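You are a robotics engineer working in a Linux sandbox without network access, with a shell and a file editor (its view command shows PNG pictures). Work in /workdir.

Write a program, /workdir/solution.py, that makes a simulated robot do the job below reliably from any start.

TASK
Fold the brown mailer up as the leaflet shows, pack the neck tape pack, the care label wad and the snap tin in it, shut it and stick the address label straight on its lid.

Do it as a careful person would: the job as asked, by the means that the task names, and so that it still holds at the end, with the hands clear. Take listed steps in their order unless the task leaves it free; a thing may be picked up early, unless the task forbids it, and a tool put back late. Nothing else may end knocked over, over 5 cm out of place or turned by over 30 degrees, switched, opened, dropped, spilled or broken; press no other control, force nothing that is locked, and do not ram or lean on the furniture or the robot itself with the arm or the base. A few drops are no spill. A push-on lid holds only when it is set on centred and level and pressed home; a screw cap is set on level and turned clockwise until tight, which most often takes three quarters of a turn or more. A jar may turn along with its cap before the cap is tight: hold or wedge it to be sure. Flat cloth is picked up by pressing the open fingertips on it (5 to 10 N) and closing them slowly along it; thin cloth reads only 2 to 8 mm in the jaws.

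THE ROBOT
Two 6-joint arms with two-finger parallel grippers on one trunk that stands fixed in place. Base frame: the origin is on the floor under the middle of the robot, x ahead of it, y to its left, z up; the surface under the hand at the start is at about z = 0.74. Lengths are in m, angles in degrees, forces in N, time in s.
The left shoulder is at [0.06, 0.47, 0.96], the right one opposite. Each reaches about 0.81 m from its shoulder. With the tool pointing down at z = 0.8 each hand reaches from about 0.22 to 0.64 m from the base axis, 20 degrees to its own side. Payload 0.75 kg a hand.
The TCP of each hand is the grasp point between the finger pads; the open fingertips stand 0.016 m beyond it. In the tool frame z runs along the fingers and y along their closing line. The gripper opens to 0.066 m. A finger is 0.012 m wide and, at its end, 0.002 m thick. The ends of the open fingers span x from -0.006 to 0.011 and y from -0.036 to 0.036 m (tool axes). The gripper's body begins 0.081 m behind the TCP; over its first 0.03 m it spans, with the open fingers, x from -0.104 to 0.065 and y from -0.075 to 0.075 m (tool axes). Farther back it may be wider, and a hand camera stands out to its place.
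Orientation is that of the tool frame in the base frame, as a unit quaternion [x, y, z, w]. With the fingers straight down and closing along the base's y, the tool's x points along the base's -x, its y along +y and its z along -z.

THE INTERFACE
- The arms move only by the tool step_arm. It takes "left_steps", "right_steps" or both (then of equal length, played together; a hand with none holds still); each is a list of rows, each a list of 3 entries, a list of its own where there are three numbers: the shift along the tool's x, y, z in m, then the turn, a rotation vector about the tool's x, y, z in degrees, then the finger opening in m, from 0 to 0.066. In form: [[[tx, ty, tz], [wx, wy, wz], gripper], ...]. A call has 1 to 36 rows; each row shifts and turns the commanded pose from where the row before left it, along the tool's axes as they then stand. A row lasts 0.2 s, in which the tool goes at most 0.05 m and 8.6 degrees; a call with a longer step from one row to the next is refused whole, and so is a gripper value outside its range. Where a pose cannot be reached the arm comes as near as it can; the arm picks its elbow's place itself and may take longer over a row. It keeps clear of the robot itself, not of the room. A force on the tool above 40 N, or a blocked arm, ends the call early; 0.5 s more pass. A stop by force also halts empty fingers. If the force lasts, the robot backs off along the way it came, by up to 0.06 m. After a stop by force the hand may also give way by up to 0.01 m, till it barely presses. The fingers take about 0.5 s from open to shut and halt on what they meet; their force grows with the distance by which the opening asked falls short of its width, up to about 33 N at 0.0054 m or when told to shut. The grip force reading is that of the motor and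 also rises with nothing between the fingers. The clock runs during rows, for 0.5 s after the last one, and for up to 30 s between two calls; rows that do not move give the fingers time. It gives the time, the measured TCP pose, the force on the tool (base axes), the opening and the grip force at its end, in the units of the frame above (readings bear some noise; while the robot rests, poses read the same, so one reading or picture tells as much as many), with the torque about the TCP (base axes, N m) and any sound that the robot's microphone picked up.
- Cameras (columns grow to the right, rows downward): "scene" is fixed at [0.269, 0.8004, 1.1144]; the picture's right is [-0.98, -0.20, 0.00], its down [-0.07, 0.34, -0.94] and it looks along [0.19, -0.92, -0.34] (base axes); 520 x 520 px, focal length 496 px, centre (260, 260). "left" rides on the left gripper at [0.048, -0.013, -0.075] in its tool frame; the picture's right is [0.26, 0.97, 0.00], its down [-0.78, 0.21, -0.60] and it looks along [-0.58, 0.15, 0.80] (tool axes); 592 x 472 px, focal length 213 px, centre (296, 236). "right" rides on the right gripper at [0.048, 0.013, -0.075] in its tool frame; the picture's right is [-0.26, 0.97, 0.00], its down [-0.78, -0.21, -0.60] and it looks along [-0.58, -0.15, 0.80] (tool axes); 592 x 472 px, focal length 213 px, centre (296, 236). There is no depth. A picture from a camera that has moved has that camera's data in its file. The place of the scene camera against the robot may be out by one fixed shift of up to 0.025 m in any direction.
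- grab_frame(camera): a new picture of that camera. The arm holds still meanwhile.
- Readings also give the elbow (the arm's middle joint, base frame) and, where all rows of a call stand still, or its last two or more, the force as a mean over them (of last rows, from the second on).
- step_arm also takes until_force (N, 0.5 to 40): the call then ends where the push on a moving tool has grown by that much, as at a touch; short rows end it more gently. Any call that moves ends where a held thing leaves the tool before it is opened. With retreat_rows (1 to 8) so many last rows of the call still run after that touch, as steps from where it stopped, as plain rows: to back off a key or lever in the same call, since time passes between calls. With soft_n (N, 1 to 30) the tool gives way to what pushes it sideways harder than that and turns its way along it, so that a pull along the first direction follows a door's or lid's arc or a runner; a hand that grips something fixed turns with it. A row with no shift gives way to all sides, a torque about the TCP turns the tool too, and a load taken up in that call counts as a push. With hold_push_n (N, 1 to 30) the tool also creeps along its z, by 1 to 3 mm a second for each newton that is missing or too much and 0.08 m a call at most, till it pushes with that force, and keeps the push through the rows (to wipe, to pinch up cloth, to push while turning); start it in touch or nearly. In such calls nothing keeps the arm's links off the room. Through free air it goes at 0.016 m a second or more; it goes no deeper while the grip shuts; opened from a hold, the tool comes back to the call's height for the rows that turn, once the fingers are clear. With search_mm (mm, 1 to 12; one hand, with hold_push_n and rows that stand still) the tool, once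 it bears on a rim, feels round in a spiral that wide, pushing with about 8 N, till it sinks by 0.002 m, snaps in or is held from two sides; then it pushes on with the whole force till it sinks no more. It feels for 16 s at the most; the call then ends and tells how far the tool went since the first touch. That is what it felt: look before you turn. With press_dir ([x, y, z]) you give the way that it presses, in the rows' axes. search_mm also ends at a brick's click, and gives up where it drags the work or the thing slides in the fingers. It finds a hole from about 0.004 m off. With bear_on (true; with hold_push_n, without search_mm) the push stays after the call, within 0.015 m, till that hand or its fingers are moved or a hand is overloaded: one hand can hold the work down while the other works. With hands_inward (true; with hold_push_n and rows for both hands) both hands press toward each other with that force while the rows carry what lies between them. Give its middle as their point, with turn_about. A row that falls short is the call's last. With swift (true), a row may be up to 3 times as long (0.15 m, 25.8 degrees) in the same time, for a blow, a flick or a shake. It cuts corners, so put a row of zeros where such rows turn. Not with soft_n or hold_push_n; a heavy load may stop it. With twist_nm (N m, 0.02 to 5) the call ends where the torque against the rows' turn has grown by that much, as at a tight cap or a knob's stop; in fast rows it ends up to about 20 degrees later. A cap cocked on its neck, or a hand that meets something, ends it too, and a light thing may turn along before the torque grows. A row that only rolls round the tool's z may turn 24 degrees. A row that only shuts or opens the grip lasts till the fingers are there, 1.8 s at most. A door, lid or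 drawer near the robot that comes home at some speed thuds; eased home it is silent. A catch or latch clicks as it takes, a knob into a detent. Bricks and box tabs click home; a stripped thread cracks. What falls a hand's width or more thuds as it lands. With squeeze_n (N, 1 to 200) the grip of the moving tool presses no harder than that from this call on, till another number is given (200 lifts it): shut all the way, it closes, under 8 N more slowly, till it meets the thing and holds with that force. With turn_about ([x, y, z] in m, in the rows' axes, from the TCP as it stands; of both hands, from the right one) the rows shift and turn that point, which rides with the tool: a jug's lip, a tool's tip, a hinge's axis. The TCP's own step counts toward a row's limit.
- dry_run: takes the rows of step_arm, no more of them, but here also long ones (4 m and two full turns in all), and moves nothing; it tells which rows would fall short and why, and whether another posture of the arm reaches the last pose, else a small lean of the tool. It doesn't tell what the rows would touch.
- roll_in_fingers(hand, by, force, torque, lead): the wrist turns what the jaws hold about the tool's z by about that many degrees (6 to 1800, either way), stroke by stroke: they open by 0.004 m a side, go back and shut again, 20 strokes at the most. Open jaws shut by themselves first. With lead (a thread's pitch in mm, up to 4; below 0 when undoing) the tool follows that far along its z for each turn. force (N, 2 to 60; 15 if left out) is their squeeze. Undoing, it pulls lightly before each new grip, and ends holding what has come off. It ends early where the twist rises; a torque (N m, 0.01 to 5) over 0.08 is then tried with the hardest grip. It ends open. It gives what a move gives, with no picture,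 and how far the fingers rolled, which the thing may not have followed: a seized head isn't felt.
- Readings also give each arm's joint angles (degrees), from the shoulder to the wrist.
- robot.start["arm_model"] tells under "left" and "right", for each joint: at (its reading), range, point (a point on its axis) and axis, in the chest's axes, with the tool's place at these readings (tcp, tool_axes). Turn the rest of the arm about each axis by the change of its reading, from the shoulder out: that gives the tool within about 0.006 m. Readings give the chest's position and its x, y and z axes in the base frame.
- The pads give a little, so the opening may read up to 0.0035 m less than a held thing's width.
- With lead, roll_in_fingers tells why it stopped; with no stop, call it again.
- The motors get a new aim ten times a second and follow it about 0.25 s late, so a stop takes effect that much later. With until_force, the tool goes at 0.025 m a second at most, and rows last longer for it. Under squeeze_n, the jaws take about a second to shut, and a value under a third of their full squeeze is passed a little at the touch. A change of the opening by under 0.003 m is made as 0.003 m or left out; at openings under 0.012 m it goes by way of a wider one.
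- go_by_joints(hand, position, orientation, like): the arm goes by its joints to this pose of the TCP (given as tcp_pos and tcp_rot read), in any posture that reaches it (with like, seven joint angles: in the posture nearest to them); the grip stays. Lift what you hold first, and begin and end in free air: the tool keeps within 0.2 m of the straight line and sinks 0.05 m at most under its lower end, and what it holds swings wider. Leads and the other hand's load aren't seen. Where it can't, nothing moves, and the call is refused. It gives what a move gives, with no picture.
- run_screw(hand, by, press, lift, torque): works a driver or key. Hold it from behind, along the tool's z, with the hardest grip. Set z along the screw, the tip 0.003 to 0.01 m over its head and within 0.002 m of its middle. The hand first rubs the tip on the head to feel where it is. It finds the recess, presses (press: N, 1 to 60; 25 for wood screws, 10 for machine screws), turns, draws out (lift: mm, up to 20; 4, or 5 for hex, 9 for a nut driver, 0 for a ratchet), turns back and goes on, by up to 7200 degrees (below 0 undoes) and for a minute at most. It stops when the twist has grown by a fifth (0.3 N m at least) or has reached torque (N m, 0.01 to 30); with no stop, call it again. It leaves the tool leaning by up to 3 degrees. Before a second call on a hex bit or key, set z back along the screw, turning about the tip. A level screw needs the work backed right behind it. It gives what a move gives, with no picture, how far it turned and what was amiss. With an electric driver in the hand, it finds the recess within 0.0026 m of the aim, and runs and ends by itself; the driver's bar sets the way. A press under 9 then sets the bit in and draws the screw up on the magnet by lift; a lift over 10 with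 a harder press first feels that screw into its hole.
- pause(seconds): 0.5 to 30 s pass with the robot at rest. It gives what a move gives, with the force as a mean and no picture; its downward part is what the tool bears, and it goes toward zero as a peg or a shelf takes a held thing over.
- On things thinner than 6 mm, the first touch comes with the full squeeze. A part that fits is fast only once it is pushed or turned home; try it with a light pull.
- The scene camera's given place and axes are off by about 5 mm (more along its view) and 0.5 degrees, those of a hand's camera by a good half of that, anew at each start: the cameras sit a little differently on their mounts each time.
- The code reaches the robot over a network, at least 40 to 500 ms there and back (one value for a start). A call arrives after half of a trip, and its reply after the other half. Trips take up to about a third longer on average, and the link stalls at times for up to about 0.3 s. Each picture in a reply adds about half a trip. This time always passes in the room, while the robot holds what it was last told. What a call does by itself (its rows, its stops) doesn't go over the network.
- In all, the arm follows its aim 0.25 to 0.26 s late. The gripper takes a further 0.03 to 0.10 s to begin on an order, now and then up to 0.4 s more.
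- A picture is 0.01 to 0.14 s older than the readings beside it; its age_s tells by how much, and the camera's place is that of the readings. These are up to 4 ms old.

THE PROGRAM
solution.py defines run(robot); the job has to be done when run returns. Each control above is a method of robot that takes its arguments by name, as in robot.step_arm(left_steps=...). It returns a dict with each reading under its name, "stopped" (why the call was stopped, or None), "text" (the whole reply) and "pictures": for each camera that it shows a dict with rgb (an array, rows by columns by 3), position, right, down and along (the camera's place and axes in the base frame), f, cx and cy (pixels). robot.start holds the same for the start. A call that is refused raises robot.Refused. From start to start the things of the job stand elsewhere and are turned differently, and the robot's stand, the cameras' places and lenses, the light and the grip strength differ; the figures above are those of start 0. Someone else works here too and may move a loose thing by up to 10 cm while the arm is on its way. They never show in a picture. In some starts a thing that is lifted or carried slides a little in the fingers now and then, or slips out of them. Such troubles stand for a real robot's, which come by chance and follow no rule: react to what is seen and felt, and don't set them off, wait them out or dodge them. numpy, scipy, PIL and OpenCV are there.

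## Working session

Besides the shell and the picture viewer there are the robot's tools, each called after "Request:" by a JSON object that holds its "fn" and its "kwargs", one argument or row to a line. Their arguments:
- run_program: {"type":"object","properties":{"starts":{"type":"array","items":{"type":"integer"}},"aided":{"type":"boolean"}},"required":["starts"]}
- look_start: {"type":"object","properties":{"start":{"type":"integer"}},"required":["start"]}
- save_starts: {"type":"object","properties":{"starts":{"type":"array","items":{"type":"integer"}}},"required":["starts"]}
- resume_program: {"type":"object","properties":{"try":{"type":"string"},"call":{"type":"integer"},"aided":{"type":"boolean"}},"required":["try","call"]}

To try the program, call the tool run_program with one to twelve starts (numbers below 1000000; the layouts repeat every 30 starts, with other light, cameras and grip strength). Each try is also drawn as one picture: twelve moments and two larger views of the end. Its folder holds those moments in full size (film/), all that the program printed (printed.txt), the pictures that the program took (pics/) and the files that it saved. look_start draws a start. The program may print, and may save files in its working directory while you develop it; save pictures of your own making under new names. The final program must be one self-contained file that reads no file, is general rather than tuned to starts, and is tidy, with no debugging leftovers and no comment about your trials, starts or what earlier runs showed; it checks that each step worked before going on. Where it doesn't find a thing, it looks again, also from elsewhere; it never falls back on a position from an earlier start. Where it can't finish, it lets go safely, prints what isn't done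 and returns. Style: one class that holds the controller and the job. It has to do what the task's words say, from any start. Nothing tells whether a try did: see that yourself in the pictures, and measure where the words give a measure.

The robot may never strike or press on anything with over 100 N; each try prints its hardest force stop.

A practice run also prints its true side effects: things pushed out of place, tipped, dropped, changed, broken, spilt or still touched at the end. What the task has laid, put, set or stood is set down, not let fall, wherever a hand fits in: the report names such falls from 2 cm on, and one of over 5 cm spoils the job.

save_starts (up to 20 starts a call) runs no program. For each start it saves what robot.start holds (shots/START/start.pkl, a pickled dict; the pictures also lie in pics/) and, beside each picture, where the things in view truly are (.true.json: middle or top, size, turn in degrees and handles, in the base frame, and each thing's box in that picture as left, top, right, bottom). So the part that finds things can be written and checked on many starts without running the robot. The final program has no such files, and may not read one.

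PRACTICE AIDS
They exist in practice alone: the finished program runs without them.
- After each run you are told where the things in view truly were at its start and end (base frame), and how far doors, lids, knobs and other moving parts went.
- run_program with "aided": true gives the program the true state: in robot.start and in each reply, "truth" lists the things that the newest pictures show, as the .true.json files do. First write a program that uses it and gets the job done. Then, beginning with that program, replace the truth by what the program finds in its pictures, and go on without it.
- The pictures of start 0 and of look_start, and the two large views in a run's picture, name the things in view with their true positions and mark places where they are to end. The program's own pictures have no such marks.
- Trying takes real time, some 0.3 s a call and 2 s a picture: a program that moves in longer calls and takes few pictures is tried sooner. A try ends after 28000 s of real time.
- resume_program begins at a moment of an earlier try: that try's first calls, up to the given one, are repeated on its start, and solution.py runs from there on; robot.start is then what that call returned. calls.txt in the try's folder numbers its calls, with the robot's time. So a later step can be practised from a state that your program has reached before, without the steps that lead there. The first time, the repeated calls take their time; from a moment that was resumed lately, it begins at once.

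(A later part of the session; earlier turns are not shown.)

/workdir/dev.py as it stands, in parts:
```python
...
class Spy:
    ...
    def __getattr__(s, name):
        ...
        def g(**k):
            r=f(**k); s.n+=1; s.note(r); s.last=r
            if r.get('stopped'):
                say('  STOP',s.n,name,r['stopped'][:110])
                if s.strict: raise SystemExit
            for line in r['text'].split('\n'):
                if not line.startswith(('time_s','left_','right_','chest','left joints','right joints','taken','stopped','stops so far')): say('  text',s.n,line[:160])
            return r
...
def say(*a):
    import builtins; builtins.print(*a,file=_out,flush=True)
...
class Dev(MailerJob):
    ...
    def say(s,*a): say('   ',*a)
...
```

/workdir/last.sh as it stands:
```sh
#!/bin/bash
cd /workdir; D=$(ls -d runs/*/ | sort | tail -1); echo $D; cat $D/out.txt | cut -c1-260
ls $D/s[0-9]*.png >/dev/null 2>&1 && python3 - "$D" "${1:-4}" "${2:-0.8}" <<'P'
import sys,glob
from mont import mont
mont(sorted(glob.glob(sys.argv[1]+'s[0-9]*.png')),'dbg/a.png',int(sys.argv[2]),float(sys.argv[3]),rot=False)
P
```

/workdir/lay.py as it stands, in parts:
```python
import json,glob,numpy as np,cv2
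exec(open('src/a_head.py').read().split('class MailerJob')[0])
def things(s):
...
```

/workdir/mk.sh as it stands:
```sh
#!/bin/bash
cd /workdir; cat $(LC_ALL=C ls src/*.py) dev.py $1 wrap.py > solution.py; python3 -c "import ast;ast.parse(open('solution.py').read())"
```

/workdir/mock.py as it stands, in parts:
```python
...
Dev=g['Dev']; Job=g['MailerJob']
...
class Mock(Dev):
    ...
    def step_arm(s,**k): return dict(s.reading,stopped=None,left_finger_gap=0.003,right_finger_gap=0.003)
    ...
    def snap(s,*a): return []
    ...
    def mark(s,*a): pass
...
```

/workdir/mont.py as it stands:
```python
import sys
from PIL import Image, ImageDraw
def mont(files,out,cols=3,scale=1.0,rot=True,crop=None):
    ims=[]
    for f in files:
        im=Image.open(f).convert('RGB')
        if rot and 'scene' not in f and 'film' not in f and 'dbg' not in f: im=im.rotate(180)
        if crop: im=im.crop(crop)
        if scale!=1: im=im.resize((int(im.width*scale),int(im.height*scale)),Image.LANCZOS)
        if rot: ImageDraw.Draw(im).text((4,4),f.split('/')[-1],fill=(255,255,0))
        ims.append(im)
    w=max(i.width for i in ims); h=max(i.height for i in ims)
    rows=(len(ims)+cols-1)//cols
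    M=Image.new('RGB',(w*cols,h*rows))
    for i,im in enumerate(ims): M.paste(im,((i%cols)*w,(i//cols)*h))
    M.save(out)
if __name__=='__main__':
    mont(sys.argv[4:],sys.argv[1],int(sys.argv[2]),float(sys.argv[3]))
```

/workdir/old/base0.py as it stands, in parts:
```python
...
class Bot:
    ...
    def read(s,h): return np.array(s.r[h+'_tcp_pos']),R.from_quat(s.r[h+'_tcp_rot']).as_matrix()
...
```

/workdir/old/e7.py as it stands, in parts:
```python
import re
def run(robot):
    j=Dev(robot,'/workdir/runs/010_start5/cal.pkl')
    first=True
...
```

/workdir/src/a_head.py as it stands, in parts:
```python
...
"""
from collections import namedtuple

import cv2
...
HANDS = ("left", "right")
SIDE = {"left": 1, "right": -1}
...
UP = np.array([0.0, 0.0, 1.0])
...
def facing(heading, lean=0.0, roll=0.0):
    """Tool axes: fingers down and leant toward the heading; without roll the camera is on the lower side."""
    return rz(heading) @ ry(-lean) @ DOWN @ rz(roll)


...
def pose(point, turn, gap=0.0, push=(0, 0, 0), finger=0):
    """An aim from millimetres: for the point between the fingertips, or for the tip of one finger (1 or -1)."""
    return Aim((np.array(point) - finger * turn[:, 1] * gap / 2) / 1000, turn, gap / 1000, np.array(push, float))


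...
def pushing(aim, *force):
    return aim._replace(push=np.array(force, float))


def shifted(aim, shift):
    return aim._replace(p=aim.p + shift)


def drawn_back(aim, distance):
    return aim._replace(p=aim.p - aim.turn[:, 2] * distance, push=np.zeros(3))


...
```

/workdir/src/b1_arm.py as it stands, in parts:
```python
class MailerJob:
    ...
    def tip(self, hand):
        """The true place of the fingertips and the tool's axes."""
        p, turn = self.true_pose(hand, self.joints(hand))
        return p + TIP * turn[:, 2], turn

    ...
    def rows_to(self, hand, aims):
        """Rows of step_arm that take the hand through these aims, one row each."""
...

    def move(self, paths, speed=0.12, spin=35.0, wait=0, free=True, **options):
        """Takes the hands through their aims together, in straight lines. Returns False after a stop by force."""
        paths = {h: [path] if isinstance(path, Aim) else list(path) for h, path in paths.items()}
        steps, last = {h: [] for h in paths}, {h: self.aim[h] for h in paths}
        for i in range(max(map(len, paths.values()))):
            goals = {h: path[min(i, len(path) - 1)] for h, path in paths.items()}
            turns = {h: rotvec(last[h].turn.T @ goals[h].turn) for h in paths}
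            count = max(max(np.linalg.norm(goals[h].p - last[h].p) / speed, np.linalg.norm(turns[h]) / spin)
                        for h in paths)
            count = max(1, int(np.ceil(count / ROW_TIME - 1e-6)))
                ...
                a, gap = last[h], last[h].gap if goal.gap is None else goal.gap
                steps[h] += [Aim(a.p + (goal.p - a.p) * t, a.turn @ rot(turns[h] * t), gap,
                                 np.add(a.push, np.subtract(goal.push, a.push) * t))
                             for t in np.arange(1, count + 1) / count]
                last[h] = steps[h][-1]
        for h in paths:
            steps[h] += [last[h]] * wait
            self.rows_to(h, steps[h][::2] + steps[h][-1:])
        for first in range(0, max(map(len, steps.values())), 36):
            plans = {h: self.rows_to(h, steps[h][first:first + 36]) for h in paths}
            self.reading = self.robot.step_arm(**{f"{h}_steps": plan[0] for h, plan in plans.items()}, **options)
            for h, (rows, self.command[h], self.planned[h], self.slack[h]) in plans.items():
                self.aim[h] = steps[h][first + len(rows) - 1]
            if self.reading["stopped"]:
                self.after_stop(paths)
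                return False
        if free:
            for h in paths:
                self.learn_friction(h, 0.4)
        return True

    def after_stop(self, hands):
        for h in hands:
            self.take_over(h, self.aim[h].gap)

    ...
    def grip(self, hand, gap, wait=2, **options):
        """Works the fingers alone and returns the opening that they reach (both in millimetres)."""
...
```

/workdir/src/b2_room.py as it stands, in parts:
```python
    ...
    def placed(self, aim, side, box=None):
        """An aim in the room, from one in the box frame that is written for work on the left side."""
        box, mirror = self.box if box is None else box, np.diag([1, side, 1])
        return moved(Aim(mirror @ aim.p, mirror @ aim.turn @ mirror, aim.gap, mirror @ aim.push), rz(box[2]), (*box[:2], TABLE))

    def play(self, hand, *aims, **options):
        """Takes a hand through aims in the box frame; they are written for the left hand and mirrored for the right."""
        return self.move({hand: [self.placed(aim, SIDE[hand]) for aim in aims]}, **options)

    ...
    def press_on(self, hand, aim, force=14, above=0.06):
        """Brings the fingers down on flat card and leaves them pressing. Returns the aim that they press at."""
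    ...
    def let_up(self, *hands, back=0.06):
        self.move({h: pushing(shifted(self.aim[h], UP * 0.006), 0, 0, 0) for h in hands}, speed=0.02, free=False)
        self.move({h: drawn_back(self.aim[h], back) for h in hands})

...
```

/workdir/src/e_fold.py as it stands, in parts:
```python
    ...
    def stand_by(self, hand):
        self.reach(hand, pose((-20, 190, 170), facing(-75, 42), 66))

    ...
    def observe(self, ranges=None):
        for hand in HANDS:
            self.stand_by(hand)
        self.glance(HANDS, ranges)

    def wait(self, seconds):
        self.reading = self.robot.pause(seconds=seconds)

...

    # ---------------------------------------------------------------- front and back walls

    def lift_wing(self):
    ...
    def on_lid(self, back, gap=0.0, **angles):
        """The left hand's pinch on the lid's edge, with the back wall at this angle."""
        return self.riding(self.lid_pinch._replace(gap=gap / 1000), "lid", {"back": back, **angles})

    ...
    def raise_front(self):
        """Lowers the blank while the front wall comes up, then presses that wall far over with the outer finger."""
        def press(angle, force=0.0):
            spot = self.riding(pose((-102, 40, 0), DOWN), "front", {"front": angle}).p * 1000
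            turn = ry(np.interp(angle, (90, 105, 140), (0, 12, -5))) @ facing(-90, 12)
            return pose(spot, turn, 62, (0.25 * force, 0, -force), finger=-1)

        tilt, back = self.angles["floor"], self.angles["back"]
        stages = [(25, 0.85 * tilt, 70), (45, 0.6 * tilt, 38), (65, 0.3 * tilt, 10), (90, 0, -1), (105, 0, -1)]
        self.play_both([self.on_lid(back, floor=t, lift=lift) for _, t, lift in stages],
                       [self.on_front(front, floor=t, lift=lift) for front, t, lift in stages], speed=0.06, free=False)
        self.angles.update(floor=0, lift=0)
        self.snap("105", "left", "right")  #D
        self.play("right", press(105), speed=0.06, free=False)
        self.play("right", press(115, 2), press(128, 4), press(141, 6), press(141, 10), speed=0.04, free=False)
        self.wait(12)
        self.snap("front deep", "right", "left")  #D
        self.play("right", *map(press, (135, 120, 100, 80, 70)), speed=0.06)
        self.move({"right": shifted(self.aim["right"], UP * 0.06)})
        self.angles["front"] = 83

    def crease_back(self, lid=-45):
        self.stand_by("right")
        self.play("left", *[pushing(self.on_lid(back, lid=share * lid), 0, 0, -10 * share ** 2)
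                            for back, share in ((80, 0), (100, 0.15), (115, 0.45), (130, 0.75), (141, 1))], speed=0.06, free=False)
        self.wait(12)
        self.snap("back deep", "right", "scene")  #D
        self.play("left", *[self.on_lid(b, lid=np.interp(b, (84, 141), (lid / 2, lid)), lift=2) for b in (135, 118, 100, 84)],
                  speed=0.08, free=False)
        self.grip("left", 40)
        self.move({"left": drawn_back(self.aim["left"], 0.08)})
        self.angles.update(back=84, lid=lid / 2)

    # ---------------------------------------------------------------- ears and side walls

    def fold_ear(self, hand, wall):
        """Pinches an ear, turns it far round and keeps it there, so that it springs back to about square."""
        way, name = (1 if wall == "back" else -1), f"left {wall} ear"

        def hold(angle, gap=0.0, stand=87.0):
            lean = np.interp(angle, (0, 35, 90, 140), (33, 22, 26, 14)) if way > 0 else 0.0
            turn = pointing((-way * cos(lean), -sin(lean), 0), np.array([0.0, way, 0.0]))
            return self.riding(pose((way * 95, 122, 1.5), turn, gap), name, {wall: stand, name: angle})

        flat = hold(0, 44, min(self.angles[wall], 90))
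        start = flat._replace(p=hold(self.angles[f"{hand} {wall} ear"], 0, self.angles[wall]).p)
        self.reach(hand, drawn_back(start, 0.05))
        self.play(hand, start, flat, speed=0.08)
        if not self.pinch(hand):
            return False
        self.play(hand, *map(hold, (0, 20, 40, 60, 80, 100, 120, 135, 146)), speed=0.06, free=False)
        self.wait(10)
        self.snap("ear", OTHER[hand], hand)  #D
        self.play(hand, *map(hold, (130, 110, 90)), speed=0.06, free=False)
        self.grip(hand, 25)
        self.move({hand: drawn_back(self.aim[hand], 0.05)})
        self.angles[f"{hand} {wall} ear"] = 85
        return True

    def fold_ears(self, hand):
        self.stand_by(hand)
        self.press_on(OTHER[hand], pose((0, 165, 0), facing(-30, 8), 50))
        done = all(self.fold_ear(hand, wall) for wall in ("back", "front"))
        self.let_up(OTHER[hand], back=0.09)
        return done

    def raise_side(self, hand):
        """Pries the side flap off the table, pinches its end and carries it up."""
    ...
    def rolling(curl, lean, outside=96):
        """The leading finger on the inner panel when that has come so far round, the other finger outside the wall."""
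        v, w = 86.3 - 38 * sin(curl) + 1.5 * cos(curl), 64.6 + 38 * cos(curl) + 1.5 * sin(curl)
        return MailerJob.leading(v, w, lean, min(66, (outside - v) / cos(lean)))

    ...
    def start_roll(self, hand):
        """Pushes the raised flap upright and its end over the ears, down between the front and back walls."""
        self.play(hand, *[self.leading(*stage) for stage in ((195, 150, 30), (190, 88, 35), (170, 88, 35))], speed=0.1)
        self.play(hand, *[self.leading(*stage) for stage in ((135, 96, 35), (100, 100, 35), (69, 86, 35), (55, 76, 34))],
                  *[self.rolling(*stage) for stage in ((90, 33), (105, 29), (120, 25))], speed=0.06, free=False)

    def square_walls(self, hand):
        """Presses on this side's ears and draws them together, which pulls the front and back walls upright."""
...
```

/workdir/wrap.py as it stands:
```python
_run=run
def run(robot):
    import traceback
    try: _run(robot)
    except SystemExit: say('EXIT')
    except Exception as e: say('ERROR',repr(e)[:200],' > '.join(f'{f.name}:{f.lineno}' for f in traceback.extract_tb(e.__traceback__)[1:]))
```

```bash
cd /workdir && ./last.sh 6 0.5 | sed 's/ F\[[^]]*\]//g'
```

```text
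runs/059_start5/
[126] back deep box [0.309, 0.037, 0.742] -2 t0 F=96 B=140 L=-45 lfe=-40 lbe=-9 rfe=-40? lw=6 | l[-11.7  66.9  85.9] r[ -20.8 -192.7  171.1]
[133] see box [0.325, 0.036, 0.742] 0 t0 F=96? B=76? L=-20? lfe=-40 rfe=-40 lw=13 | l[-18.2 191.3 168.5] r[ -20.2 -190.9  172.4]
      fit [328.2  38.5   0.4] {'front': 97.0, 'back': 76.6, 'lid': -20.1, 'left front ear': -41.6, 'right front ear': -40.8, 'left back ear': 0.3, 'right back ear': -0.1}
MARK walls call 133 t 242.9
    pinch left 2.1
[145] ear box [0.326, 0.036, 0.742] 0 t0 F=96? B=85 L=-29 lfe=-40? lbe=146 rfe=-40 lw=13 | l[42.6 61.4 42.1] r[  -1.5 -167.1    5.8]
    pinch left 1.9
[155] ear box [0.327, 0.037, 0.742] 0 t0 F=84 B=78? L=-29? lfe=141 lbe=87 rfe=-40 lw=13? rw=-1? | l[-39.3  65.9  42.2] r[  -1.4 -167.1    5.8]
[164] see box [0.327, 0.037, 0.742] 0 t0 F=86? B=78? L=-29? lfe=84 lbe=87 rfe=-40 lw=13 rw=-1 | l[-23.9 190.  170.4] r[ -18.1 -189.2  170.2]
      fit [329.5  38.5  -0. ] {'front': 86.1, 'back': 78.3, 'lid': -24.7, 'left front ear': 84.8, 'left back ear': 89.7}
MARK lears call 164 t 325.5
    pinch right 1.9
[176] ear box [0.326, 0.036, 0.741] 0 t0 F=86? B=83 L=-29 lfe=84 lbe=87 rfe=-40? rbe=146 lw=13? rw=1 | l[ -1.7 166.7   4.9] r[ 41.7 -64.3  40.5]
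    pinch right 1.9
[186] ear box [0.328, 0.036, 0.742] 0 t0 F=84 B=78 L=-29? lfe=84 lbe=87 rfe=141 rbe=87 lw=13? rw=1? | l[ -1.8 167.    4.5] r[-38.9 -65.8  40.7]
[195] see box [0.328, 0.036, 0.742] 0 t0 F=85? B=78? L=-25? lfe=84 lbe=87 rfe=84 rbe=87 lw=12 rw=1 | l[-19.  192.2 170.3] r[ -21.7 -189.6  171.3]
      fit [330.9  37.8   0.5] {'front': 85.5, 'back': 79.4, 'lid': -25.5, 'right front ear': 78.5, 'right back ear': 83.5}
MARK ears call 195 t 405.2
[201] see box [0.328, 0.036, 0.741] 0 t0 F=85 B=78 L=-25? lfe=84 lbe=87? rfe=84 rbe=87 lw=12? rw=1? | l[  0.2 214.7  49.2] r[  5.6 -44.3   6. ]
      fit [331.4  37.3   0.5] {}
[208] see box [0.329, 0.035, 0.741] 0 t0 F=85 B=78 L=-25? lfe=84 lbe=87? rfe=84 rbe=87 lt=3 li=15 lw=12? rw=1? | l[  1.2 187.7  77. ] r[  5.2 -44.6   6. ]
      fit [332.2  37.2   0.6] {'left inner': 18.9}
    pinch left 2.4
[213] raised box [0.328, 0.037, 0.741] 1 t0 F=85 B=78 L=-25? lfe=88 lbe=87 rfe=84 rbe=87 lo=82 lt=3 li=9 lw=12? rw=1? | l[ -1.1  99.8 110.2] r[  4.8 -43.4   6.2]
[218] rest box [0.328, 0.037, 0.741] 1 t0 F=85 B=78 L=-25 lfe=84? lbe=87? rfe=84 rbe=87 lo=49? lt=5 li=16 lw=12 rw=1? | l[ -8.7 144.2 162.4] r[  4.8 -43.3   6.2]
MARK side call 218 t 445.2
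[223] over ears box [0.328, 0.037, 0.742] 1 t0 F=85 B=78 L=-25? lfe=84? lbe=87? rfe=84 rbe=92 lo=49? lt=5? li=16 lw=12 rw=1 | l[ -7.  143.5 165.9] r[  2.3 -74.7  66.4]
[227] squared box [0.329, 0.036, 0.741] 1 t0 F=92 B=92 L=-23 lfe=84? lbe=87? rfe=80 rbe=96 lo=49? lt=5? li=16 lw=12 rw=1 | l[ -6.6 143.1 167. ] r[  0.7 -72.2  56.3]
MARK squared call 227 t 458.2
[231] 120 box [0.329, 0.036, 0.741] 1 t0 F=92? B=92? L=-23? lfe=90 lbe=90 rfe=80 rbe=96 lo=89 lt=27 li=98 lw=12? rw=1 | l[ 0.3 74.6 38. ] r[  1.3 -72.1  56.7]
MARK r120 call 231 t 465.4
[233] (135, 20) box [0.329, 0.036, 0.741] 1 t0 F=92? B=92? L=-23? lfe=90 lbe=90 rfe=80 rbe=97 lo=90 lt=26 li=112 lw=12? rw=1 | l[ 1.  77.4 32.5] r[  1.8 -72.4  56.7]
[235] (150, 14) box [0.33, 0.034, 0.741] 1 t0 F=92? B=92? L=-23? lfe=90 lbe=90 rfe=80 rbe=97 lo=90 lt=25 li=127 lw=12? rw=1 | l[-1.7 80.2 29.9] r[  1.2 -72.3  56.3]
[237] (160, 9) box [0.33, 0.034, 0.741] 2 t0 F=92 B=92? L=-23? lfe=90 lbe=90 rfe=80 rbe=97 lo=90 lt=23 li=134 lw=12? rw=1 | l[-2.3 81.3 28.8] r[  1.2 -72.3  56.3]
[239] (170, 4) box [0.329, 0.035, 0.742] 2 t0 F=92 B=92? L=-23? lfe=90 lbe=90 rfe=80 rbe=97 lo=90 lt=30 li=133 lw=12? rw=1 | l[-2.7 83.  28.7] r[  1.2 -72.3  56.3]
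[241] (180, 0) box [0.33, 0.036, 0.742] 1 t0 F=92? B=92? L=-23? lfe=90 lbe=90 rfe=80 rbe=95 lo=90 lt=44 li=128 lw=12? rw=1 | l[-2.2 86.6 28.1] r[  1.  -72.4  55.8]
MARK r180 call 241 t 473.6
8.9
[244] shut box [0.33, 0.036, 0.741] 1 t0 F=92? B=92? L=-23? lfe=90 lbe=90 rfe=80 rbe=95 lo=90 lt=56 li=123 lw=12? rw=1 | l[-1.6 89.2 27.4] r[  1.  -72.4  55.8]
MARK shut call 244 t 475.9
[246] open box [0.33, 0.036, 0.741] 1 t0 F=92? B=92? L=-23? lfe=90 lbe=90 rfe=80 rbe=95 lo=90 lt=48 li=117 lw=12? rw=1 | l[-1.9 89.7 27. ] r[  1.  -72.4  55.8]
```

```bash
cd /workdir && cat > e35.py <<'E'
def run(robot):
    j=Dev(robot,'/workdir/runs/059_start5/squared.pkl'); L,R='left','right'
    j.spy.strict=False
    j.let_up(R,back=0.07); j.snap('free',R,L)
    j.press_on('right',pose((8,44,0),facing(-20,8),24))
    j.start_roll(L); j.snap('120',R,L); j.mark('r120')
    for st in ((135,20),(150,14),(160,9)):
        j.play(L,j.rolling(*st),speed=0.03,free=False,wait=1); j.snap(str(st),L,R)
    j.mark('r160')
    j.let_up(R,back=0.09); j.square_walls(R); j.snap('squared',R,L); j.mark('squared')
    for st in ((170,4),(180,0)):
        j.play(L,j.rolling(*st),speed=0.03,free=False,wait=1); j.snap(str(st),L)
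    j.mark('r180')
    say(j.grip(L,0,squeeze_n=5,wait=6)); j.snap('shut',L); j.mark('shut')
    a=j.rolling(180,0)._replace(gap=0.0)
    for f in (4,8,12,16):
        j.play(L,pushing(a,0,0,-f),speed=0.02,free=False,wait=3); j.snap(f'down{f}',L)
    j.mark('down')
    j.grip(L,30,squeeze_n=200); j.snap('open',L,R)
E
python3 mock.py e35.py | tail -1 && ./mk.sh e35.py
```

```text
mock ok
```

Request:
{"fn": "resume_program", "kwargs": {
  "try": "059_start5",
  "call": 227,
  "aided": true
}}

```text
start 5: the program ran to its end; ended at 516 s after 47 calls; force stops 1, the hardest at 40 N; side effects: tp box left inner is still touched; tp box right front ear is still touched; tp box right back ear is still touched; picture: runs/060_start5/film.png
truly, at the start (base frame, m): brown mailer middle [0.35, 0.013, 0.741], turned -90.0 degrees; neck tape pack middle [0.432, 0.344, 0.756], turned 131.0 degrees; brown mailer inside top [0.354, 0.013, 0.743], turned -90.0 degrees; care label wad middle [0.531, 0.441, 0.757], turned 138.0 degrees; snap tin middle [0.48, 0.397, 0.757], turned 134.0 degrees; address label middle [0.355, -0.283, 0.816], turned -94.0 degrees; brown mailer front wall middle [0.263, 0.013, 0.741], turned to 0.0 degrees (shut 90.0, open 0.0); brown mailer right front ear middle [0.263, -0.102, 0.741], turned to -0.0 degrees (shut 90.0, open 0.0); trim board middle [0.481, 0.392, 0.744], turned 134.0 degrees; brown mailer right outer wall middle [0.35, -0.112, 0.741], turned to -0.0 degrees (shut 90.0, open 0.0); brown mailer left front ear middle [0.264, 0.128, 0.741], turned to -0.0 degrees (shut 90.0, open 0.0); brown mailer right wall top middle [0.35, -0.147, 0.741], turned to 0.0 degrees (shut 90.0, open 0.0); brown mailer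 back wall middle [0.439, 0.013, 0.741], turned to -0.0 degrees (shut 90.0, open 0.0); brown mailer left outer wall middle [0.351, 0.138, 0.741], turned to -0.0 degrees (shut 90.0, open 0.0); brown mailer right back ear middle [0.437, -0.102, 0.741], turned to 0.0 degrees (shut 90.0, open 0.0); brown mailer right inner wall middle [0.35, -0.181, 0.741], turned to 0.0 degrees (shut 90.0, open 0.0)
truly, at the end (base frame, m): brown mailer middle [0.325, 0.044, 0.741], turned -89.0 degrees; neck tape pack middle [0.432, 0.344, 0.756], turned 131.0 degrees; brown mailer inside top [0.329, 0.044, 0.743], turned -89.0 degrees; address label middle [0.355, -0.283, 0.816], turned -94.0 degrees; brown mailer left outer wall middle [0.322, 0.138, 0.773], turned to 89.7 degrees (shut 90.0, open 0.0); brown mailer left inner wall middle [0.322, 0.126, 0.778], turned to 113.4 degrees (shut 90.0, open 0.0); brown mailer left front ear middle [0.292, 0.134, 0.771], turned to 89.5 degrees (shut 90.0, open 0.0); brown mailer left wall top middle [0.322, 0.135, 0.807], turned to 56.0 degrees (shut 90.0, open 0.0); brown mailer left back ear middle [0.358, 0.135, 0.775], turned to 89.5 degrees (shut 90.0, open 0.0); brown mailer right back ear middle [0.366, -0.057, 0.774], turned to 59.0 degrees (shut 90.0, open 0.0); brown mailer right front ear middle [0.295, -0.055, 0.771], turned to 70.3 degrees (shut 90.0, open 0.0); brown mailer right outer wall middle [0.328, -0.081, 0.742], turned to 0.3 degrees (shut 90.0, open 0.0); brown mailer right wall top middle [0.328, -0.115, 0.742], turned to -0.0 degrees (shut 90.0, open 0.0); brown mailer front wall middle [0.269, 0.043, 0.773], turned to 91.4 degrees (shut 90.0, open 0.0); brown mailer right lid wing middle [0.42, -0.059, 0.852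], turned to 1.2 degrees (shut 90.0, open 0.0); brown mailer back wall middle [0.385, 0.046, 0.773], turned to 82.1 degrees (shut 90.0, open 0.0)
truly, parts that move: brown mailer front wall turns from 90 (shut) to 0 (open) degrees: 0 at the start, 0 to 96.1 on the way, 91.4 at the end; brown mailer right front ear turns from 90 (shut) to 0 (open) degrees: -0 at the start, -40.5 to 141.2 on the way, 70.3 at the end; brown mailer right outer wall turns from 90 (shut) to 0 (open) degrees: -0 at the start, -0.7 to 1.5 on the way, 0.3 at the end; brown mailer left front ear turns from 90 (shut) to 0 (open) degrees: -0 at the start, -40.6 to 141.2 on the way, 89.5 at the end; brown mailer right wall top turns from 90 (shut) to 0 (open) degrees: 0 at the start, -0.1 to 0.4 on the way, -0 at the end; brown mailer back wall turns from 90 (shut) to 0 (open) degrees: -0 at the start, -0 to 140.5 on the way, 82.1 at the end; brown mailer left outer wall turns from 90 (shut) to 0 (open) degrees: -0 at the start, -0 to 90.4 on the way, 89.7 at the end; brown mailer right back ear turns from 90 (shut) to 0 (open) degrees: 0 at the start, -0.9 to 145.6 on the way, 59 at the end
```

```bash
cd /workdir && ./last.sh 6 0.5 | sed 's/ r\[.*//g; s/ rw=[-0-9?]*//'
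```

```text
runs/060_start5/
[231] free box [0.329, 0.036, 0.741] 1 t0 F=92? B=92? L=-23? lfe=84? lbe=87 rfe=80 rbe=86 lo=49? lt=5 li=16 lw=12 | l[ -6.6 143.1 167.3] F[ 2 -1 -2]
[239] 120 box [0.329, 0.036, 0.741] 1 t0 F=91 B=79 L=-23? lfe=90 lbe=92 rfe=80 rbe=86 lo=89 lt=68 li=56 lw=12? | l[-0.7 76.  39. ] F[-5  5  4]
MARK r120 call 239 t 479.2
[242] (135, 20) box [0.329, 0.036, 0.741] 1 t0 F=91 B=79 L=-23? lfe=89 lbe=89 rfe=80 rbe=86 lo=88 lt=66 li=72 lw=12? | l[-0.1 78.  33.7] F[-3  5  5]
[245] (150, 14) box [0.329, 0.036, 0.741] 1 t0 F=91 B=79 L=-23? lfe=90 lbe=89 rfe=80 rbe=86 lo=89 lt=62 li=90 lw=12? | l[ 0.  81.1 30. ] F[-2  3  5]
  STOP 246 step_arm stopped in row 2 (left hand): the held thing left the tool; the commanded pose is now the measured one
[248] (160, 9) box [0.329, 0.036, 0.741] 1 t0 F=91 B=79 L=-23? lfe=90 lbe=89 rfe=80 rbe=86 lo=89 lt=60 li=100 lw=12? | l[-0.2 83.4 28.2] F[ 1 -2  4]
MARK r160 call 248 t 485.2
  STOP 250 step_arm stopped in row 4 (right hand): the force on the tool passed its limit at 40 N (the readings are from after the
[253] over ears box [0.329, 0.034, 0.742] 1 t0 F=91 B=80? L=-23? lfe=90 lbe=89 rfe=79 rbe=70 lo=89 lt=59 li=101 lw=12? | l[ 0.6 81.5 29.9] F[-2  2 -1]
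[257] squared box [0.332, 0.034, 0.742] 3 t0 F=91 B=80 L=-23? lfe=90 lbe=89 rfe=87 rbe=70 lo=89 lt=59 li=101 lw=12? | l[ 0.7 81.5 29.9] F[0 1 0]
MARK squared call 257 t 498.7
[259] (170, 4) box [0.331, 0.034, 0.744] 2 t2 F=91 B=80 L=-23? lfe=90 lbe=89 rfe=71 rbe=70 lo=90 lt=57 li=109 ro=2 lw=12? | l[-0.9 82.7 34.9] F[-4  6  1]
  STOP 260 step_arm stopped in row 2 (left hand): the held thing left the tool; the commanded pose is now the measured one
[261] (180, 0) box [0.328, 0.034, 0.743] 0 t1 F=91 B=81 L=-23? lfe=90 lbe=90 rfe=71 rbe=70 lo=90 lt=54 li=121 ro=1 lw=12? | l[ 0.2 86.6 33.9] F[ 1 -2  0]
MARK r180 call 261 t 503.2
10.6
[263] shut box [0.329, 0.034, 0.743] 0 t1 F=91 B=81 L=-23? lfe=90 lbe=90 rfe=71 rbe=70 lo=90 lt=56 li=121 lw=12? | l[ 0.7 86.8 34. ] F[-1  2 -1]
MARK shut call 263 t 505.6
[265] down4 box [0.327, 0.034, 0.742] 1 t0 F=91 B=81 L=-23? lfe=90 lbe=90 rfe=71 rbe=68 lo=90 lt=60 li=120 lw=12? | l[-2.  88.1 31.6] F[ 3 -3  8]
[267] down8 box [0.327, 0.035, 0.742] 1 t0 F=91 B=81 L=-23? lfe=90 lbe=90 rfe=71 rbe=67 lo=90 lt=60 li=119 lw=12? | l[-2.7 88.6 31. ] F[ 4 -6 11]
[269] down12 box [0.327, 0.035, 0.742] 1 t0 F=91 B=81 L=-23? lfe=90 lbe=90 rfe=71 rbe=66 lo=90 lt=61 li=119 lw=12? | l[-3.3 89.1 30. ] F[ 4 -7 10]
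[271] down16 box [0.326, 0.038, 0.742] 1 t0 F=91 B=81? L=-23? lfe=90 lbe=90 rfe=71 rbe=64 lo=90 lt=61 li=118 lw=12? | l[-5.6 91.7 25.1] F[ 4 -7 11]
MARK down call 271 t 513.4
[274] open box [0.325, 0.044, 0.741] 1 t0 F=91 B=81? L=-23? lfe=90 lbe=90 rfe=70 rbe=59 lo=90 lt=56 li=113 lw=12? | l[-10.7  98.7  14.9] F[ 1 -2  2]
```

```bash
cd /workdir && python3 - <<'P'
s=open('src/b1_arm.py').read()
old=s[s.index("        for first in range(0, max(map(len, steps.values())), 36):"):s.index("        if free:\n")]
new='''        first = 0
        while first < max(map(len, steps.values())):
            plans = {h: self.rows_to(h, steps[h][first:first + 36]) for h in paths}
            self.reading = self.robot.step_arm(**{f"{h}_steps": plan[0] for h, plan in plans.items()}, **options)
            for h, (rows, self.command[h], self.planned[h], self.slack[h]) in plans.items():
                self.aim[h] = steps[h][first + len(rows) - 1]
            if not self.reading["stopped"]:
                first += 36
                continue
            self.after_stop(paths)
            row = re.search(r"row (\\d+).*left the tool", self.reading["stopped"])
            if carrying or not row:
                return False
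            first = min(first + int(row[1]), max(map(len, steps.values())) - 1)
'''
s=s.replace(old,new).replace("wait=0, free=True, **options):","wait=0, free=True, carrying=False, **options):")
s=s.replace('''Returns False after a stop by force."""''','''Returns False after a stop.

        Springy card between the fingers can look like a lost load, so that only counts when carrying."""''')
open('src/b1_arm.py','w').write(s)
s=open('src/a_head.py').read()
s=s.replace("from collections import namedtuple\n","import re\nfrom collections import namedtuple\n")
open('src/a_head.py','w').write(s)
s=open('dev.py').read()
s=s.replace("if s.strict: raise SystemExit","if s.strict and 'left the tool' not in r['stopped']: raise SystemExit")
open('dev.py','w').write(s)

s=open('src/e_fold.py').read()
old=s[s.index('''        self.play("right", press(115, 2), press(128, 4)'''):s.index('''        self.move({"right": shifted(self.aim["right"], UP * 0.06)})''')]
new='''        self.play("right", press(115, 2), press(128, 4), press(141, 8), speed=0.04, free=False)
        self.crease("right", press, 161)
        self.snap("front deep", "right", "left")  #D
        self.play("right", *map(press, (140, 120, 100, 85, 75)), speed=0.06)
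'''
s=s.replace(old,new).replace('''        self.angles["front"] = 83
''','''        self.angles.update({"front": 95, "left front ear": -35, "right front ear": -35})
''')
old=s[s.index("    def crease_back(self"):s.index("    # ---------------------------------------------------------------- ears and side walls")]
new='''    def crease_back(self):
        """Presses the back wall far over by the lid, which is left leaning back out of the way."""
        def press(back, force=0.0):
            return pushing(self.on_lid(back, lid=np.interp(back, (80, 100, 130, 165), (0, -7, -36, -62))), 0, 0, -force)

        self.stand_by("right")
        self.play("left", press(80), press(100), press(115, 2), press(130, 5), press(141, 8), speed=0.06, free=False)
        self.crease("left", press, 165)
        self.snap("back deep", "right", "scene")  #D
        self.play("left", *[self.on_lid(b, lid=np.interp(b, (90, 165), (-30, -62)), lift=2) for b in (150, 135, 118, 104, 92)],
                  speed=0.08, free=False)
        self.grip("left", 40)
        self.move({"left": drawn_back(self.aim["left"], 0.08)})
        self.angles.update({"back": 90, "lid": -32, "left back ear": -35, "right back ear": -35})

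'''
s=s.replace(old,new)
s=s.replace('''    # ---------------------------------------------------------------- front and back walls
''','''    def crease(self, hand, press, angle):
        """Bears down on a wall ever harder till it lies at the angle, and gives the crease time to set."""
        depth = self.placed(press(angle), SIDE[hand]).p[2]
        for force in range(8, 28, 2):
            self.play(hand, press(min(angle, 128 + 1.8 * force), force), speed=0.03, free=False, wait=5)
            self.say("crease", force, 1000 * (self.tip(hand)[0][2] - depth), self.force(hand))  #D
            if self.tip(hand)[0][2] < depth + 0.002:
                break
        self.play(hand, press(angle, force / 2), speed=0.03, free=False)
        self.wait(10)

    # ---------------------------------------------------------------- front and back walls
''')
s=s.replace("def hold(angle, gap=0.0, stand=87.0):","def hold(angle, gap=0.0, stand=89.0):")
s=s.replace('''        self.play(hand, *map(hold, (130, 110, 90)), speed=0.06, free=False)
        self.grip(hand, 25)
''','''        self.play(hand, *map(hold, (130, 110, 90)), pushing(hold(88, stand=92), 0, 0, -4), speed=0.06, free=False, wait=2)
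        self.play(hand, hold(88, stand=92), free=False)
        self.grip(hand, 25)
''')
open('src/e_fold.py','w').write(s)
P
cat > e34.py <<'E'
def run(robot):
    j=Dev(robot,'/workdir/runs/058_start5/deep.pkl'); L,R='left','right'
    j.move({R: shifted(j.aim[R], UP * 0.06)}); j.angles.update({'front':95,'left front ear':-35,'right front ear':-35})
    j.crease_back()
    W={'front':(70,110),'back':(60,110),'lid':(-60,0)}
    j.observe({**W,**{f'{h} {w} ear':(-60,10) for h in HANDS for w in('front','back')}}); j.mark('walls')
    assert j.fold_ears('left'); j.observe({**W,'left front ear':(40,110),'left back ear':(40,110)}); j.mark('lears')
    assert j.fold_ears('right'); j.observe({**W,'right front ear':(40,110),'right back ear':(40,110)}); j.mark('ears')
    j.press_on('right',pose((8,44,0),facing(-20,8),24))
    if not j.raise_side('left'): return
    j.snap('rest','left','right'); j.mark('side')
    j.start_roll(L); j.angles.update({'left outer':90,'left top':25,'left inner':95}); j.snap('120',R,L); j.mark('r120')
    j.let_up(R,back=0.09); j.stand_by(R)
    for st in ((135,20),(150,14),(160,9),(170,4),(180,0)):
        j.play(L,j.rolling(*st),speed=0.03,free=False,wait=1); j.snap(str(st),R)
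    j.mark('r180')
    say(j.grip(L,0,squeeze_n=5,wait=6)); j.snap('shut',R); j.mark('shut')
    a=j.rolling(180,0)._replace(gap=0.0)
    for f in (4,8,12):
        j.play(L,pushing(shifted(a,-UP*f/2000),0,0,-f),speed=0.02,free=False,wait=3); j.snap(f'down{f}',R)
    j.mark('down')
E
python3 mock.py e34.py | cut -c1-170 && ./mk.sh e34.py
```

```text
  line 7>fold_ears>press_on `self.play(hand, shifted(aim, UP * 0.004), speed=0.08)` right right wing=7
  line 7>fold_ears>press_on `self.play(hand, pushing(aim, 0, 0, -force), speed=0.02, free` right right wing=5
  line 7>fold_ears><genexpr>>fold_ear `self.play(hand, start, flat, speed=0.08)` left left wing=11
  line 7>fold_ears><genexpr>>fold_ear `self.play(hand, *map(hold, (0, 20, 40, 60, 80, 100, 120, 135` left lid=5
  line 7>fold_ears><genexpr>>fold_ear `self.play(hand, *map(hold, (130, 110, 90)), pushing(hold(88,` left lid=4
  line 7>fold_ears><genexpr>>fold_ear `self.play(hand, *map(hold, (130, 110, 90)), pushing(hold(88,` left left wing=13
  line 7>fold_ears><genexpr>>fold_ear `self.play(hand, hold(88, stand=92), free=False)` left left wing=13
  line 7>fold_ears>let_up `self.move({h: pushing(shifted(self.aim[h], UP * 0.006), 0, 0` right right wing=7
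  line 8>fold_ears>press_on `self.play(hand, shifted(aim, UP * 0.004), speed=0.08)` left left wing=5
  line 8>fold_ears>press_on `self.play(hand, pushing(aim, 0, 0, -force), speed=0.02, free` left left wing=4
  line 8>fold_ears><genexpr>>fold_ear `self.play(hand, start, flat, speed=0.08)` right right wing=12
  line 8>fold_ears><genexpr>>fold_ear `self.play(hand, *map(hold, (0, 20, 40, 60, 80, 100, 120, 135` right lid=4
  line 8>fold_ears><genexpr>>fold_ear `self.play(hand, *map(hold, (130, 110, 90)), pushing(hold(88,` right lid=5
  line 8>fold_ears><genexpr>>fold_ear `self.play(hand, *map(hold, (130, 110, 90)), pushing(hold(88,` right lid=14
  line 8>fold_ears><genexpr>>fold_ear `self.play(hand, hold(88, stand=92), free=False)` right lid=14
  line 8>fold_ears>let_up `self.move({h: pushing(shifted(self.aim[h], UP * 0.006), 0, 0` left left wing=4
  line 9>press_on `self.play(hand, shifted(aim, UP * 0.004), speed=0.08)` right lid=4
  line 9>press_on `self.play(hand, pushing(aim, 0, 0, -force), speed=0.02, free` right lid=4
  line 12>start_roll `self.play(hand, *[self.leading(*stage) for stage in ((135, 9` left other=23 left inner=2
  line 13>let_up `self.move({h: pushing(shifted(self.aim[h], UP * 0.006), 0, 0` right lid=4
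  line 13>let_up `self.move({h: drawn_back(self.aim[h], back) for h in hands})` right other=18 lid=13
  line 15 left left wing=10
mock ok
```

Request:
{"fn": "resume_program", "kwargs": {
  "try": "058_start5",
  "call": 120,
  "aided": true
}}

```text
start 5: the program ran to its end; ended at 497 s after 136 calls; force stops 0; side effects: tp box left side is still touched; tp box left inner is still touched; picture: runs/061_start5/film.png
truly, at the start (base frame, m): brown mailer middle [0.35, 0.013, 0.741], turned -90.0 degrees; neck tape pack middle [0.432, 0.344, 0.756], turned 131.0 degrees; brown mailer inside top [0.354, 0.013, 0.743], turned -90.0 degrees; care label wad middle [0.531, 0.441, 0.757], turned 138.0 degrees; snap tin middle [0.48, 0.397, 0.757], turned 134.0 degrees; address label middle [0.355, -0.283, 0.816], turned -94.0 degrees; brown mailer front wall middle [0.263, 0.013, 0.741], turned to 0.0 degrees (shut 90.0, open 0.0); brown mailer right front ear middle [0.263, -0.102, 0.741], turned to -0.0 degrees (shut 90.0, open 0.0); trim board middle [0.481, 0.392, 0.744], turned 134.0 degrees; brown mailer right outer wall middle [0.35, -0.112, 0.741], turned to -0.0 degrees (shut 90.0, open 0.0); brown mailer left front ear middle [0.264, 0.128, 0.741], turned to -0.0 degrees (shut 90.0, open 0.0); brown mailer right wall top middle [0.35, -0.147, 0.741], turned to 0.0 degrees (shut 90.0, open 0.0); brown mailer back wall middle [0.439, 0.013, 0.741], turned to -0.0 degrees (shut 90.0, open 0.0); brown mailer left outer wall middle [0.351, 0.138, 0.741], turned to -0.0 degrees (shut 90.0, open 0.0); brown mailer right back ear middle [0.437, -0.102, 0.741], turned to 0.0 degrees (shut 90.0, open 0.0); brown mailer right inner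 wall middle [0.35, -0.181, 0.741], turned to 0.0 degrees (shut 90.0, open 0.0)
truly, at the end (base frame, m): brown mailer middle [0.32, 0.041, 0.741], turned -90.0 degrees; neck tape pack middle [0.432, 0.344, 0.756], turned 131.0 degrees; brown mailer inside top [0.324, 0.041, 0.743], turned -90.0 degrees; address label middle [0.355, -0.283, 0.816], turned -94.0 degrees; brown mailer left inner wall middle [0.32, 0.119, 0.775], turned to 69.1 degrees (shut 90.0, open 0.0); brown mailer left outer wall middle [0.32, 0.135, 0.773], turned to 89.1 degrees (shut 90.0, open 0.0); brown mailer left front ear middle [0.288, 0.131, 0.772], turned to 89.4 degrees (shut 90.0, open 0.0); brown mailer left wall top middle [0.32, 0.132, 0.804], turned to 93.5 degrees (shut 90.0, open 0.0); brown mailer front wall middle [0.263, 0.041, 0.773], turned to 88.7 degrees (shut 90.0, open 0.0); brown mailer back wall middle [0.378, 0.042, 0.773], turned to 88.1 degrees (shut 90.0, open 0.0); brown mailer left lid wing middle [0.401, 0.146, 0.855], turned to 14.0 degrees (shut 90.0, open 0.0); brown mailer lid middle [0.407, 0.042, 0.852], turned to -28.3 degrees (shut 90.0, open 0.0); brown mailer right lid wing middle [0.407, -0.063, 0.852], turned to 0.3 degrees (shut 90.0, open 0.0); brown mailer right front ear middle [0.289, -0.051, 0.772], turned to 85.6 degrees (shut 90.0, open 0.0); brown mailer right back ear middle [0.354, -0.05, 0.772], turned to 87.0 degrees (shut 90.0, open 0.0); brown mailer right inner wall middle [0.322, -0.153, 0.742], turned to 0.2 degrees (shut 90.0, open 0.0)
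truly, parts that move: brown mailer front wall turns from 90 (shut) to 0 (open) degrees: 0 at the start, 0 to 96.1 on the way, 88.7 at the end; brown mailer right front ear turns from 90 (shut) to 0 (open) degrees: -0 at the start, -40.5 to 144.2 on the way, 85.6 at the end; brown mailer right outer wall turns from 90 (shut) to 0 (open) degrees: -0 at the start, -1.9 to 0.8 on the way, 0 at the end; brown mailer left front ear turns from 90 (shut) to 0 (open) degrees: -0 at the start, -40.6 to 140.5 on the way, 89.4 at the end; brown mailer right wall top turns from 90 (shut) to 0 (open) degrees: 0 at the start, -0.2 to 1.2 on the way, -0.2 at the end; brown mailer back wall turns from 90 (shut) to 0 (open) degrees: -0 at the start, -0 to 160 on the way, 88.1 at the end; brown mailer left outer wall turns from 90 (shut) to 0 (open) degrees: -0 at the start, -0.1 to 89.4 on the way, 89.1 at the end; brown mailer right back ear turns from 90 (shut) to 0 (open) degrees: 0 at the start, -33.4 to 146.6 on the way, 87 at the end
```

```bash
cd /workdir && ./last.sh 6 0.5 | sed 's/ r\[.*//g; s/ rw=[-0-9?]*//'
```

```text
runs/061_start5/
    crease 8 23.88632132876445 [-3.3 -0.2 16.2]
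    crease 10 20.509748594481735 [-4.5 -1.6 18.8]
    crease 12 17.183828973226124 [-6.7  1.4 23. ]
    crease 14 13.565360702308848 [-6.2  1.1 25.9]
    crease 16 8.85082592180797 [-7.6  0.  28.9]
    crease 18 4.015726049134138 [-4.2 -4.5 25.8]
    crease 20 -5.291386040078505 [-3.5 -7.3 22.8]
[134] back deep box [0.313, 0.034, 0.741] -2 t0 F=96 B=154 L=-50 lfe=-40 lbe=-54 rfe=-40? lw=6 | l[-21.   64.2  67. ] F[-3  1  4]
[141] see box [0.324, 0.035, 0.741] 1 t0 F=96? B=80? L=-25? lfe=-40 lbe=-33? rfe=-40 lw=13 | l[-14.9 192.2 168.9] F[ 6 -2 -1]
      fit [326.9  37.4   1.4] {'front': 97.1, 'back': 81.1, 'lid': -26.4, 'left front ear': -41.8, 'left back ear': -34.6, 'right front ear': -41.1, 'right back ear': -34.4}
MARK walls call 141 t 256.4
    pinch left 1.9
[153] ear box [0.324, 0.035, 0.742] 1 t0 F=96 B=87 L=-29 lfe=-40? lbe=145 rfe=-40 rbe=-33 ro=-2 rt=1 lw=13 | l[40.3 61.4 41.1] F[-2  1  2]
    pinch left 1.9
[164] ear box [0.326, 0.035, 0.741] 1 t0 F=87 B=88 L=-29? lfe=140 lbe=86 rfe=-40 rbe=-33 lw=13? | l[-37.4  66.   41.3] F[-3  9  7]
[174] see box [0.326, 0.035, 0.741] 1 t0 F=91? B=88? L=-29? lfe=84 lbe=86 rfe=-40 rbe=-33? lw=13 | l[-24.6 189.2 171. ] F[ 5 -2 -1]
      fit [328.8  37.3   0.8] {'front': 92.2, 'back': 88.5, 'lid': -29.8, 'left front ear': 85.2, 'left back ear': 89.9}
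MARK lears call 174 t 341.4
    pinch right 1.9
[186] ear box [0.325, 0.035, 0.741] 0 t0 F=91 B=86 L=-32 lfe=84 lbe=86 rfe=-40? rbe=147 lw=13? | l[ -0.  168.7   4.7] F[ 2 -1 14]
    pinch right 1.9
[197] ear box [0.325, 0.035, 0.742] 0 t0 F=88 B=88 L=-32? lfe=84 lbe=86 rfe=144 rbe=87 lw=12? | l[ -0.1 168.7   4.7] F[ 2 -1 14]
[207] see box [0.324, 0.035, 0.742] 0 t0 F=92? B=88? L=-30? lfe=84 lbe=86 rfe=86 rbe=87 lw=12 | l[-19.5 189.6 170.8] F[ 4 -2  0]
      fit [327.4  37.1   0.4] {'front': 91.6, 'back': 89.2, 'lid': -30.6, 'right front ear': 79.9, 'right back ear': 82.1}
MARK ears call 207 t 425.9
[213] see box [0.324, 0.035, 0.741] 0 t0 F=92 B=88 L=-30 lfe=84? lbe=86? rfe=86 rbe=87 lw=12? | l[  0.6 212.3  49.9] F[-4  4  3]
      fit [327.6  36.3   0.5] {}
[221] see box [0.325, 0.034, 0.741] 0 t0 F=92 B=88 L=-30? lfe=84 lbe=86? rfe=86 rbe=87 lt=-1 li=18 lw=12? | l[ -1.8 190.9  74.8] F[ 5 -5 -4]
      fit [329.   36.1   0.9] {'left inner': 17.1}
    pinch left 2.9
[226] raised box [0.324, 0.035, 0.741] 1 t0 F=89 B=88 L=-30? lfe=89 lbe=86? rfe=86 rbe=87 lo=83 li=12 lw=12 | l[ -2.6  98.  113.5] F[-7  9  1]
[231] rest box [0.324, 0.035, 0.741] 0 t0 F=89 B=88 L=-29 lfe=86? lbe=86? rfe=86 rbe=87 lo=48? lt=1 li=20 lw=12 | l[ -7.6 144.3 161.5] F[ 0 -1 -6]
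MARK side call 231 t 466.8
[235] 120 box [0.324, 0.035, 0.741] 0 t0 F=89 B=87 L=-29? lfe=90 lbe=89 rfe=86 rbe=87 lo=89 lt=76 li=46 lw=12? | l[ 0.3 74.6 38.8] F[-4  9  7]
MARK r120 call 235 t 473.9
[240] (135, 20) box [0.323, 0.031, 0.741] 0 t0 F=89 B=88 L=-29 lfe=89 lbe=89 rfe=86? rbe=87? lo=88 lt=91 li=49 lw=14 | l[-2.6 75.3 31.7] F[-4  5  5]
[242] (150, 14) box [0.321, 0.033, 0.741] 0 t0 F=89 B=88 L=-29 lfe=89 lbe=89 rfe=86? rbe=87? lo=89 lt=98 li=54 lw=14 | l[-4.1 79.8 28.3] F[-4  6  3]
[244] (160, 9) box [0.321, 0.035, 0.741] 0 t0 F=89 B=88 L=-28 lfe=89 lbe=89 rfe=86? rbe=87? lo=89 lt=98 li=61 lw=14 | l[-4.3 83.  26.4] F[-3  6  2]
[246] (170, 4) box [0.321, 0.037, 0.741] 0 t0 F=89 B=88 L=-28 lfe=89 lbe=89 rfe=86? rbe=87? lo=89 lt=96 li=66 lw=14 | l[-3.9 85.9 27. ] F[-2  4  4]
[248] (180, 0) box [0.321, 0.038, 0.741] 0 t0 F=89 B=88 L=-28 lfe=89 lbe=89 rfe=86? rbe=87? lo=89 lt=95 li=68 lw=14 | l[-4.1 87.9 27.5] F[-3  4  4]
MARK r180 call 248 t 488.9
21.5
[250] shut box [0.321, 0.039, 0.741] 0 t0 F=89 B=88 L=-28 lfe=89 lbe=89 rfe=86? rbe=87? lo=89 lt=94 li=68 lw=14 | l[-4.3 88.2 27.7] F[-3  4  4]
MARK shut call 250 t 491.1
[252] down4 box [0.321, 0.039, 0.741] 0 t0 F=89 B=88 L=-28 lfe=89 lbe=89 rfe=86? rbe=87? lo=89 lt=94 li=68 lw=14 | l[-4.5 88.3 26.3] F[ 2 -3 11]
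[254] down8 box [0.321, 0.039, 0.741] 0 t0 F=89 B=88 L=-28 lfe=89 lbe=89 rfe=86? rbe=87? lo=89 lt=94 li=69 lw=14 | l[-5.6 87.4 20.9] F[ 5 -7 12]
[256] down12 box [0.32, 0.041, 0.741] 0 t0 F=89 B=88 L=-28 lfe=89 lbe=89 rfe=86? rbe=87? lo=89 lt=94 li=69 lw=14 | l[-8.5 88.8 14.3] F[ 4 -6 12]
MARK down call 256 t 496.8
```

```bash
cd /workdir && cat > e35.py <<'E'
def run(robot):
    j=Dev(robot,'/workdir/runs/061_start5/r180.pkl'); L,R='left','right'
    for f in (10,16,24,200):
        say(f,j.grip(L,0,squeeze_n=f,wait=5)); j.snap(f'shut{f}',R)
    j.mark('shut')
    j.grip(L,30); j.snap('open',R,L)
    j.move({L: drawn_back(j.aim[L], 0.07)}); j.stand_by(L); j.snap('off',L,R); j.mark('off')
E
python3 mock.py e35.py | tail -3 && ./mk.sh e35.py
```

```text
mock ok
```

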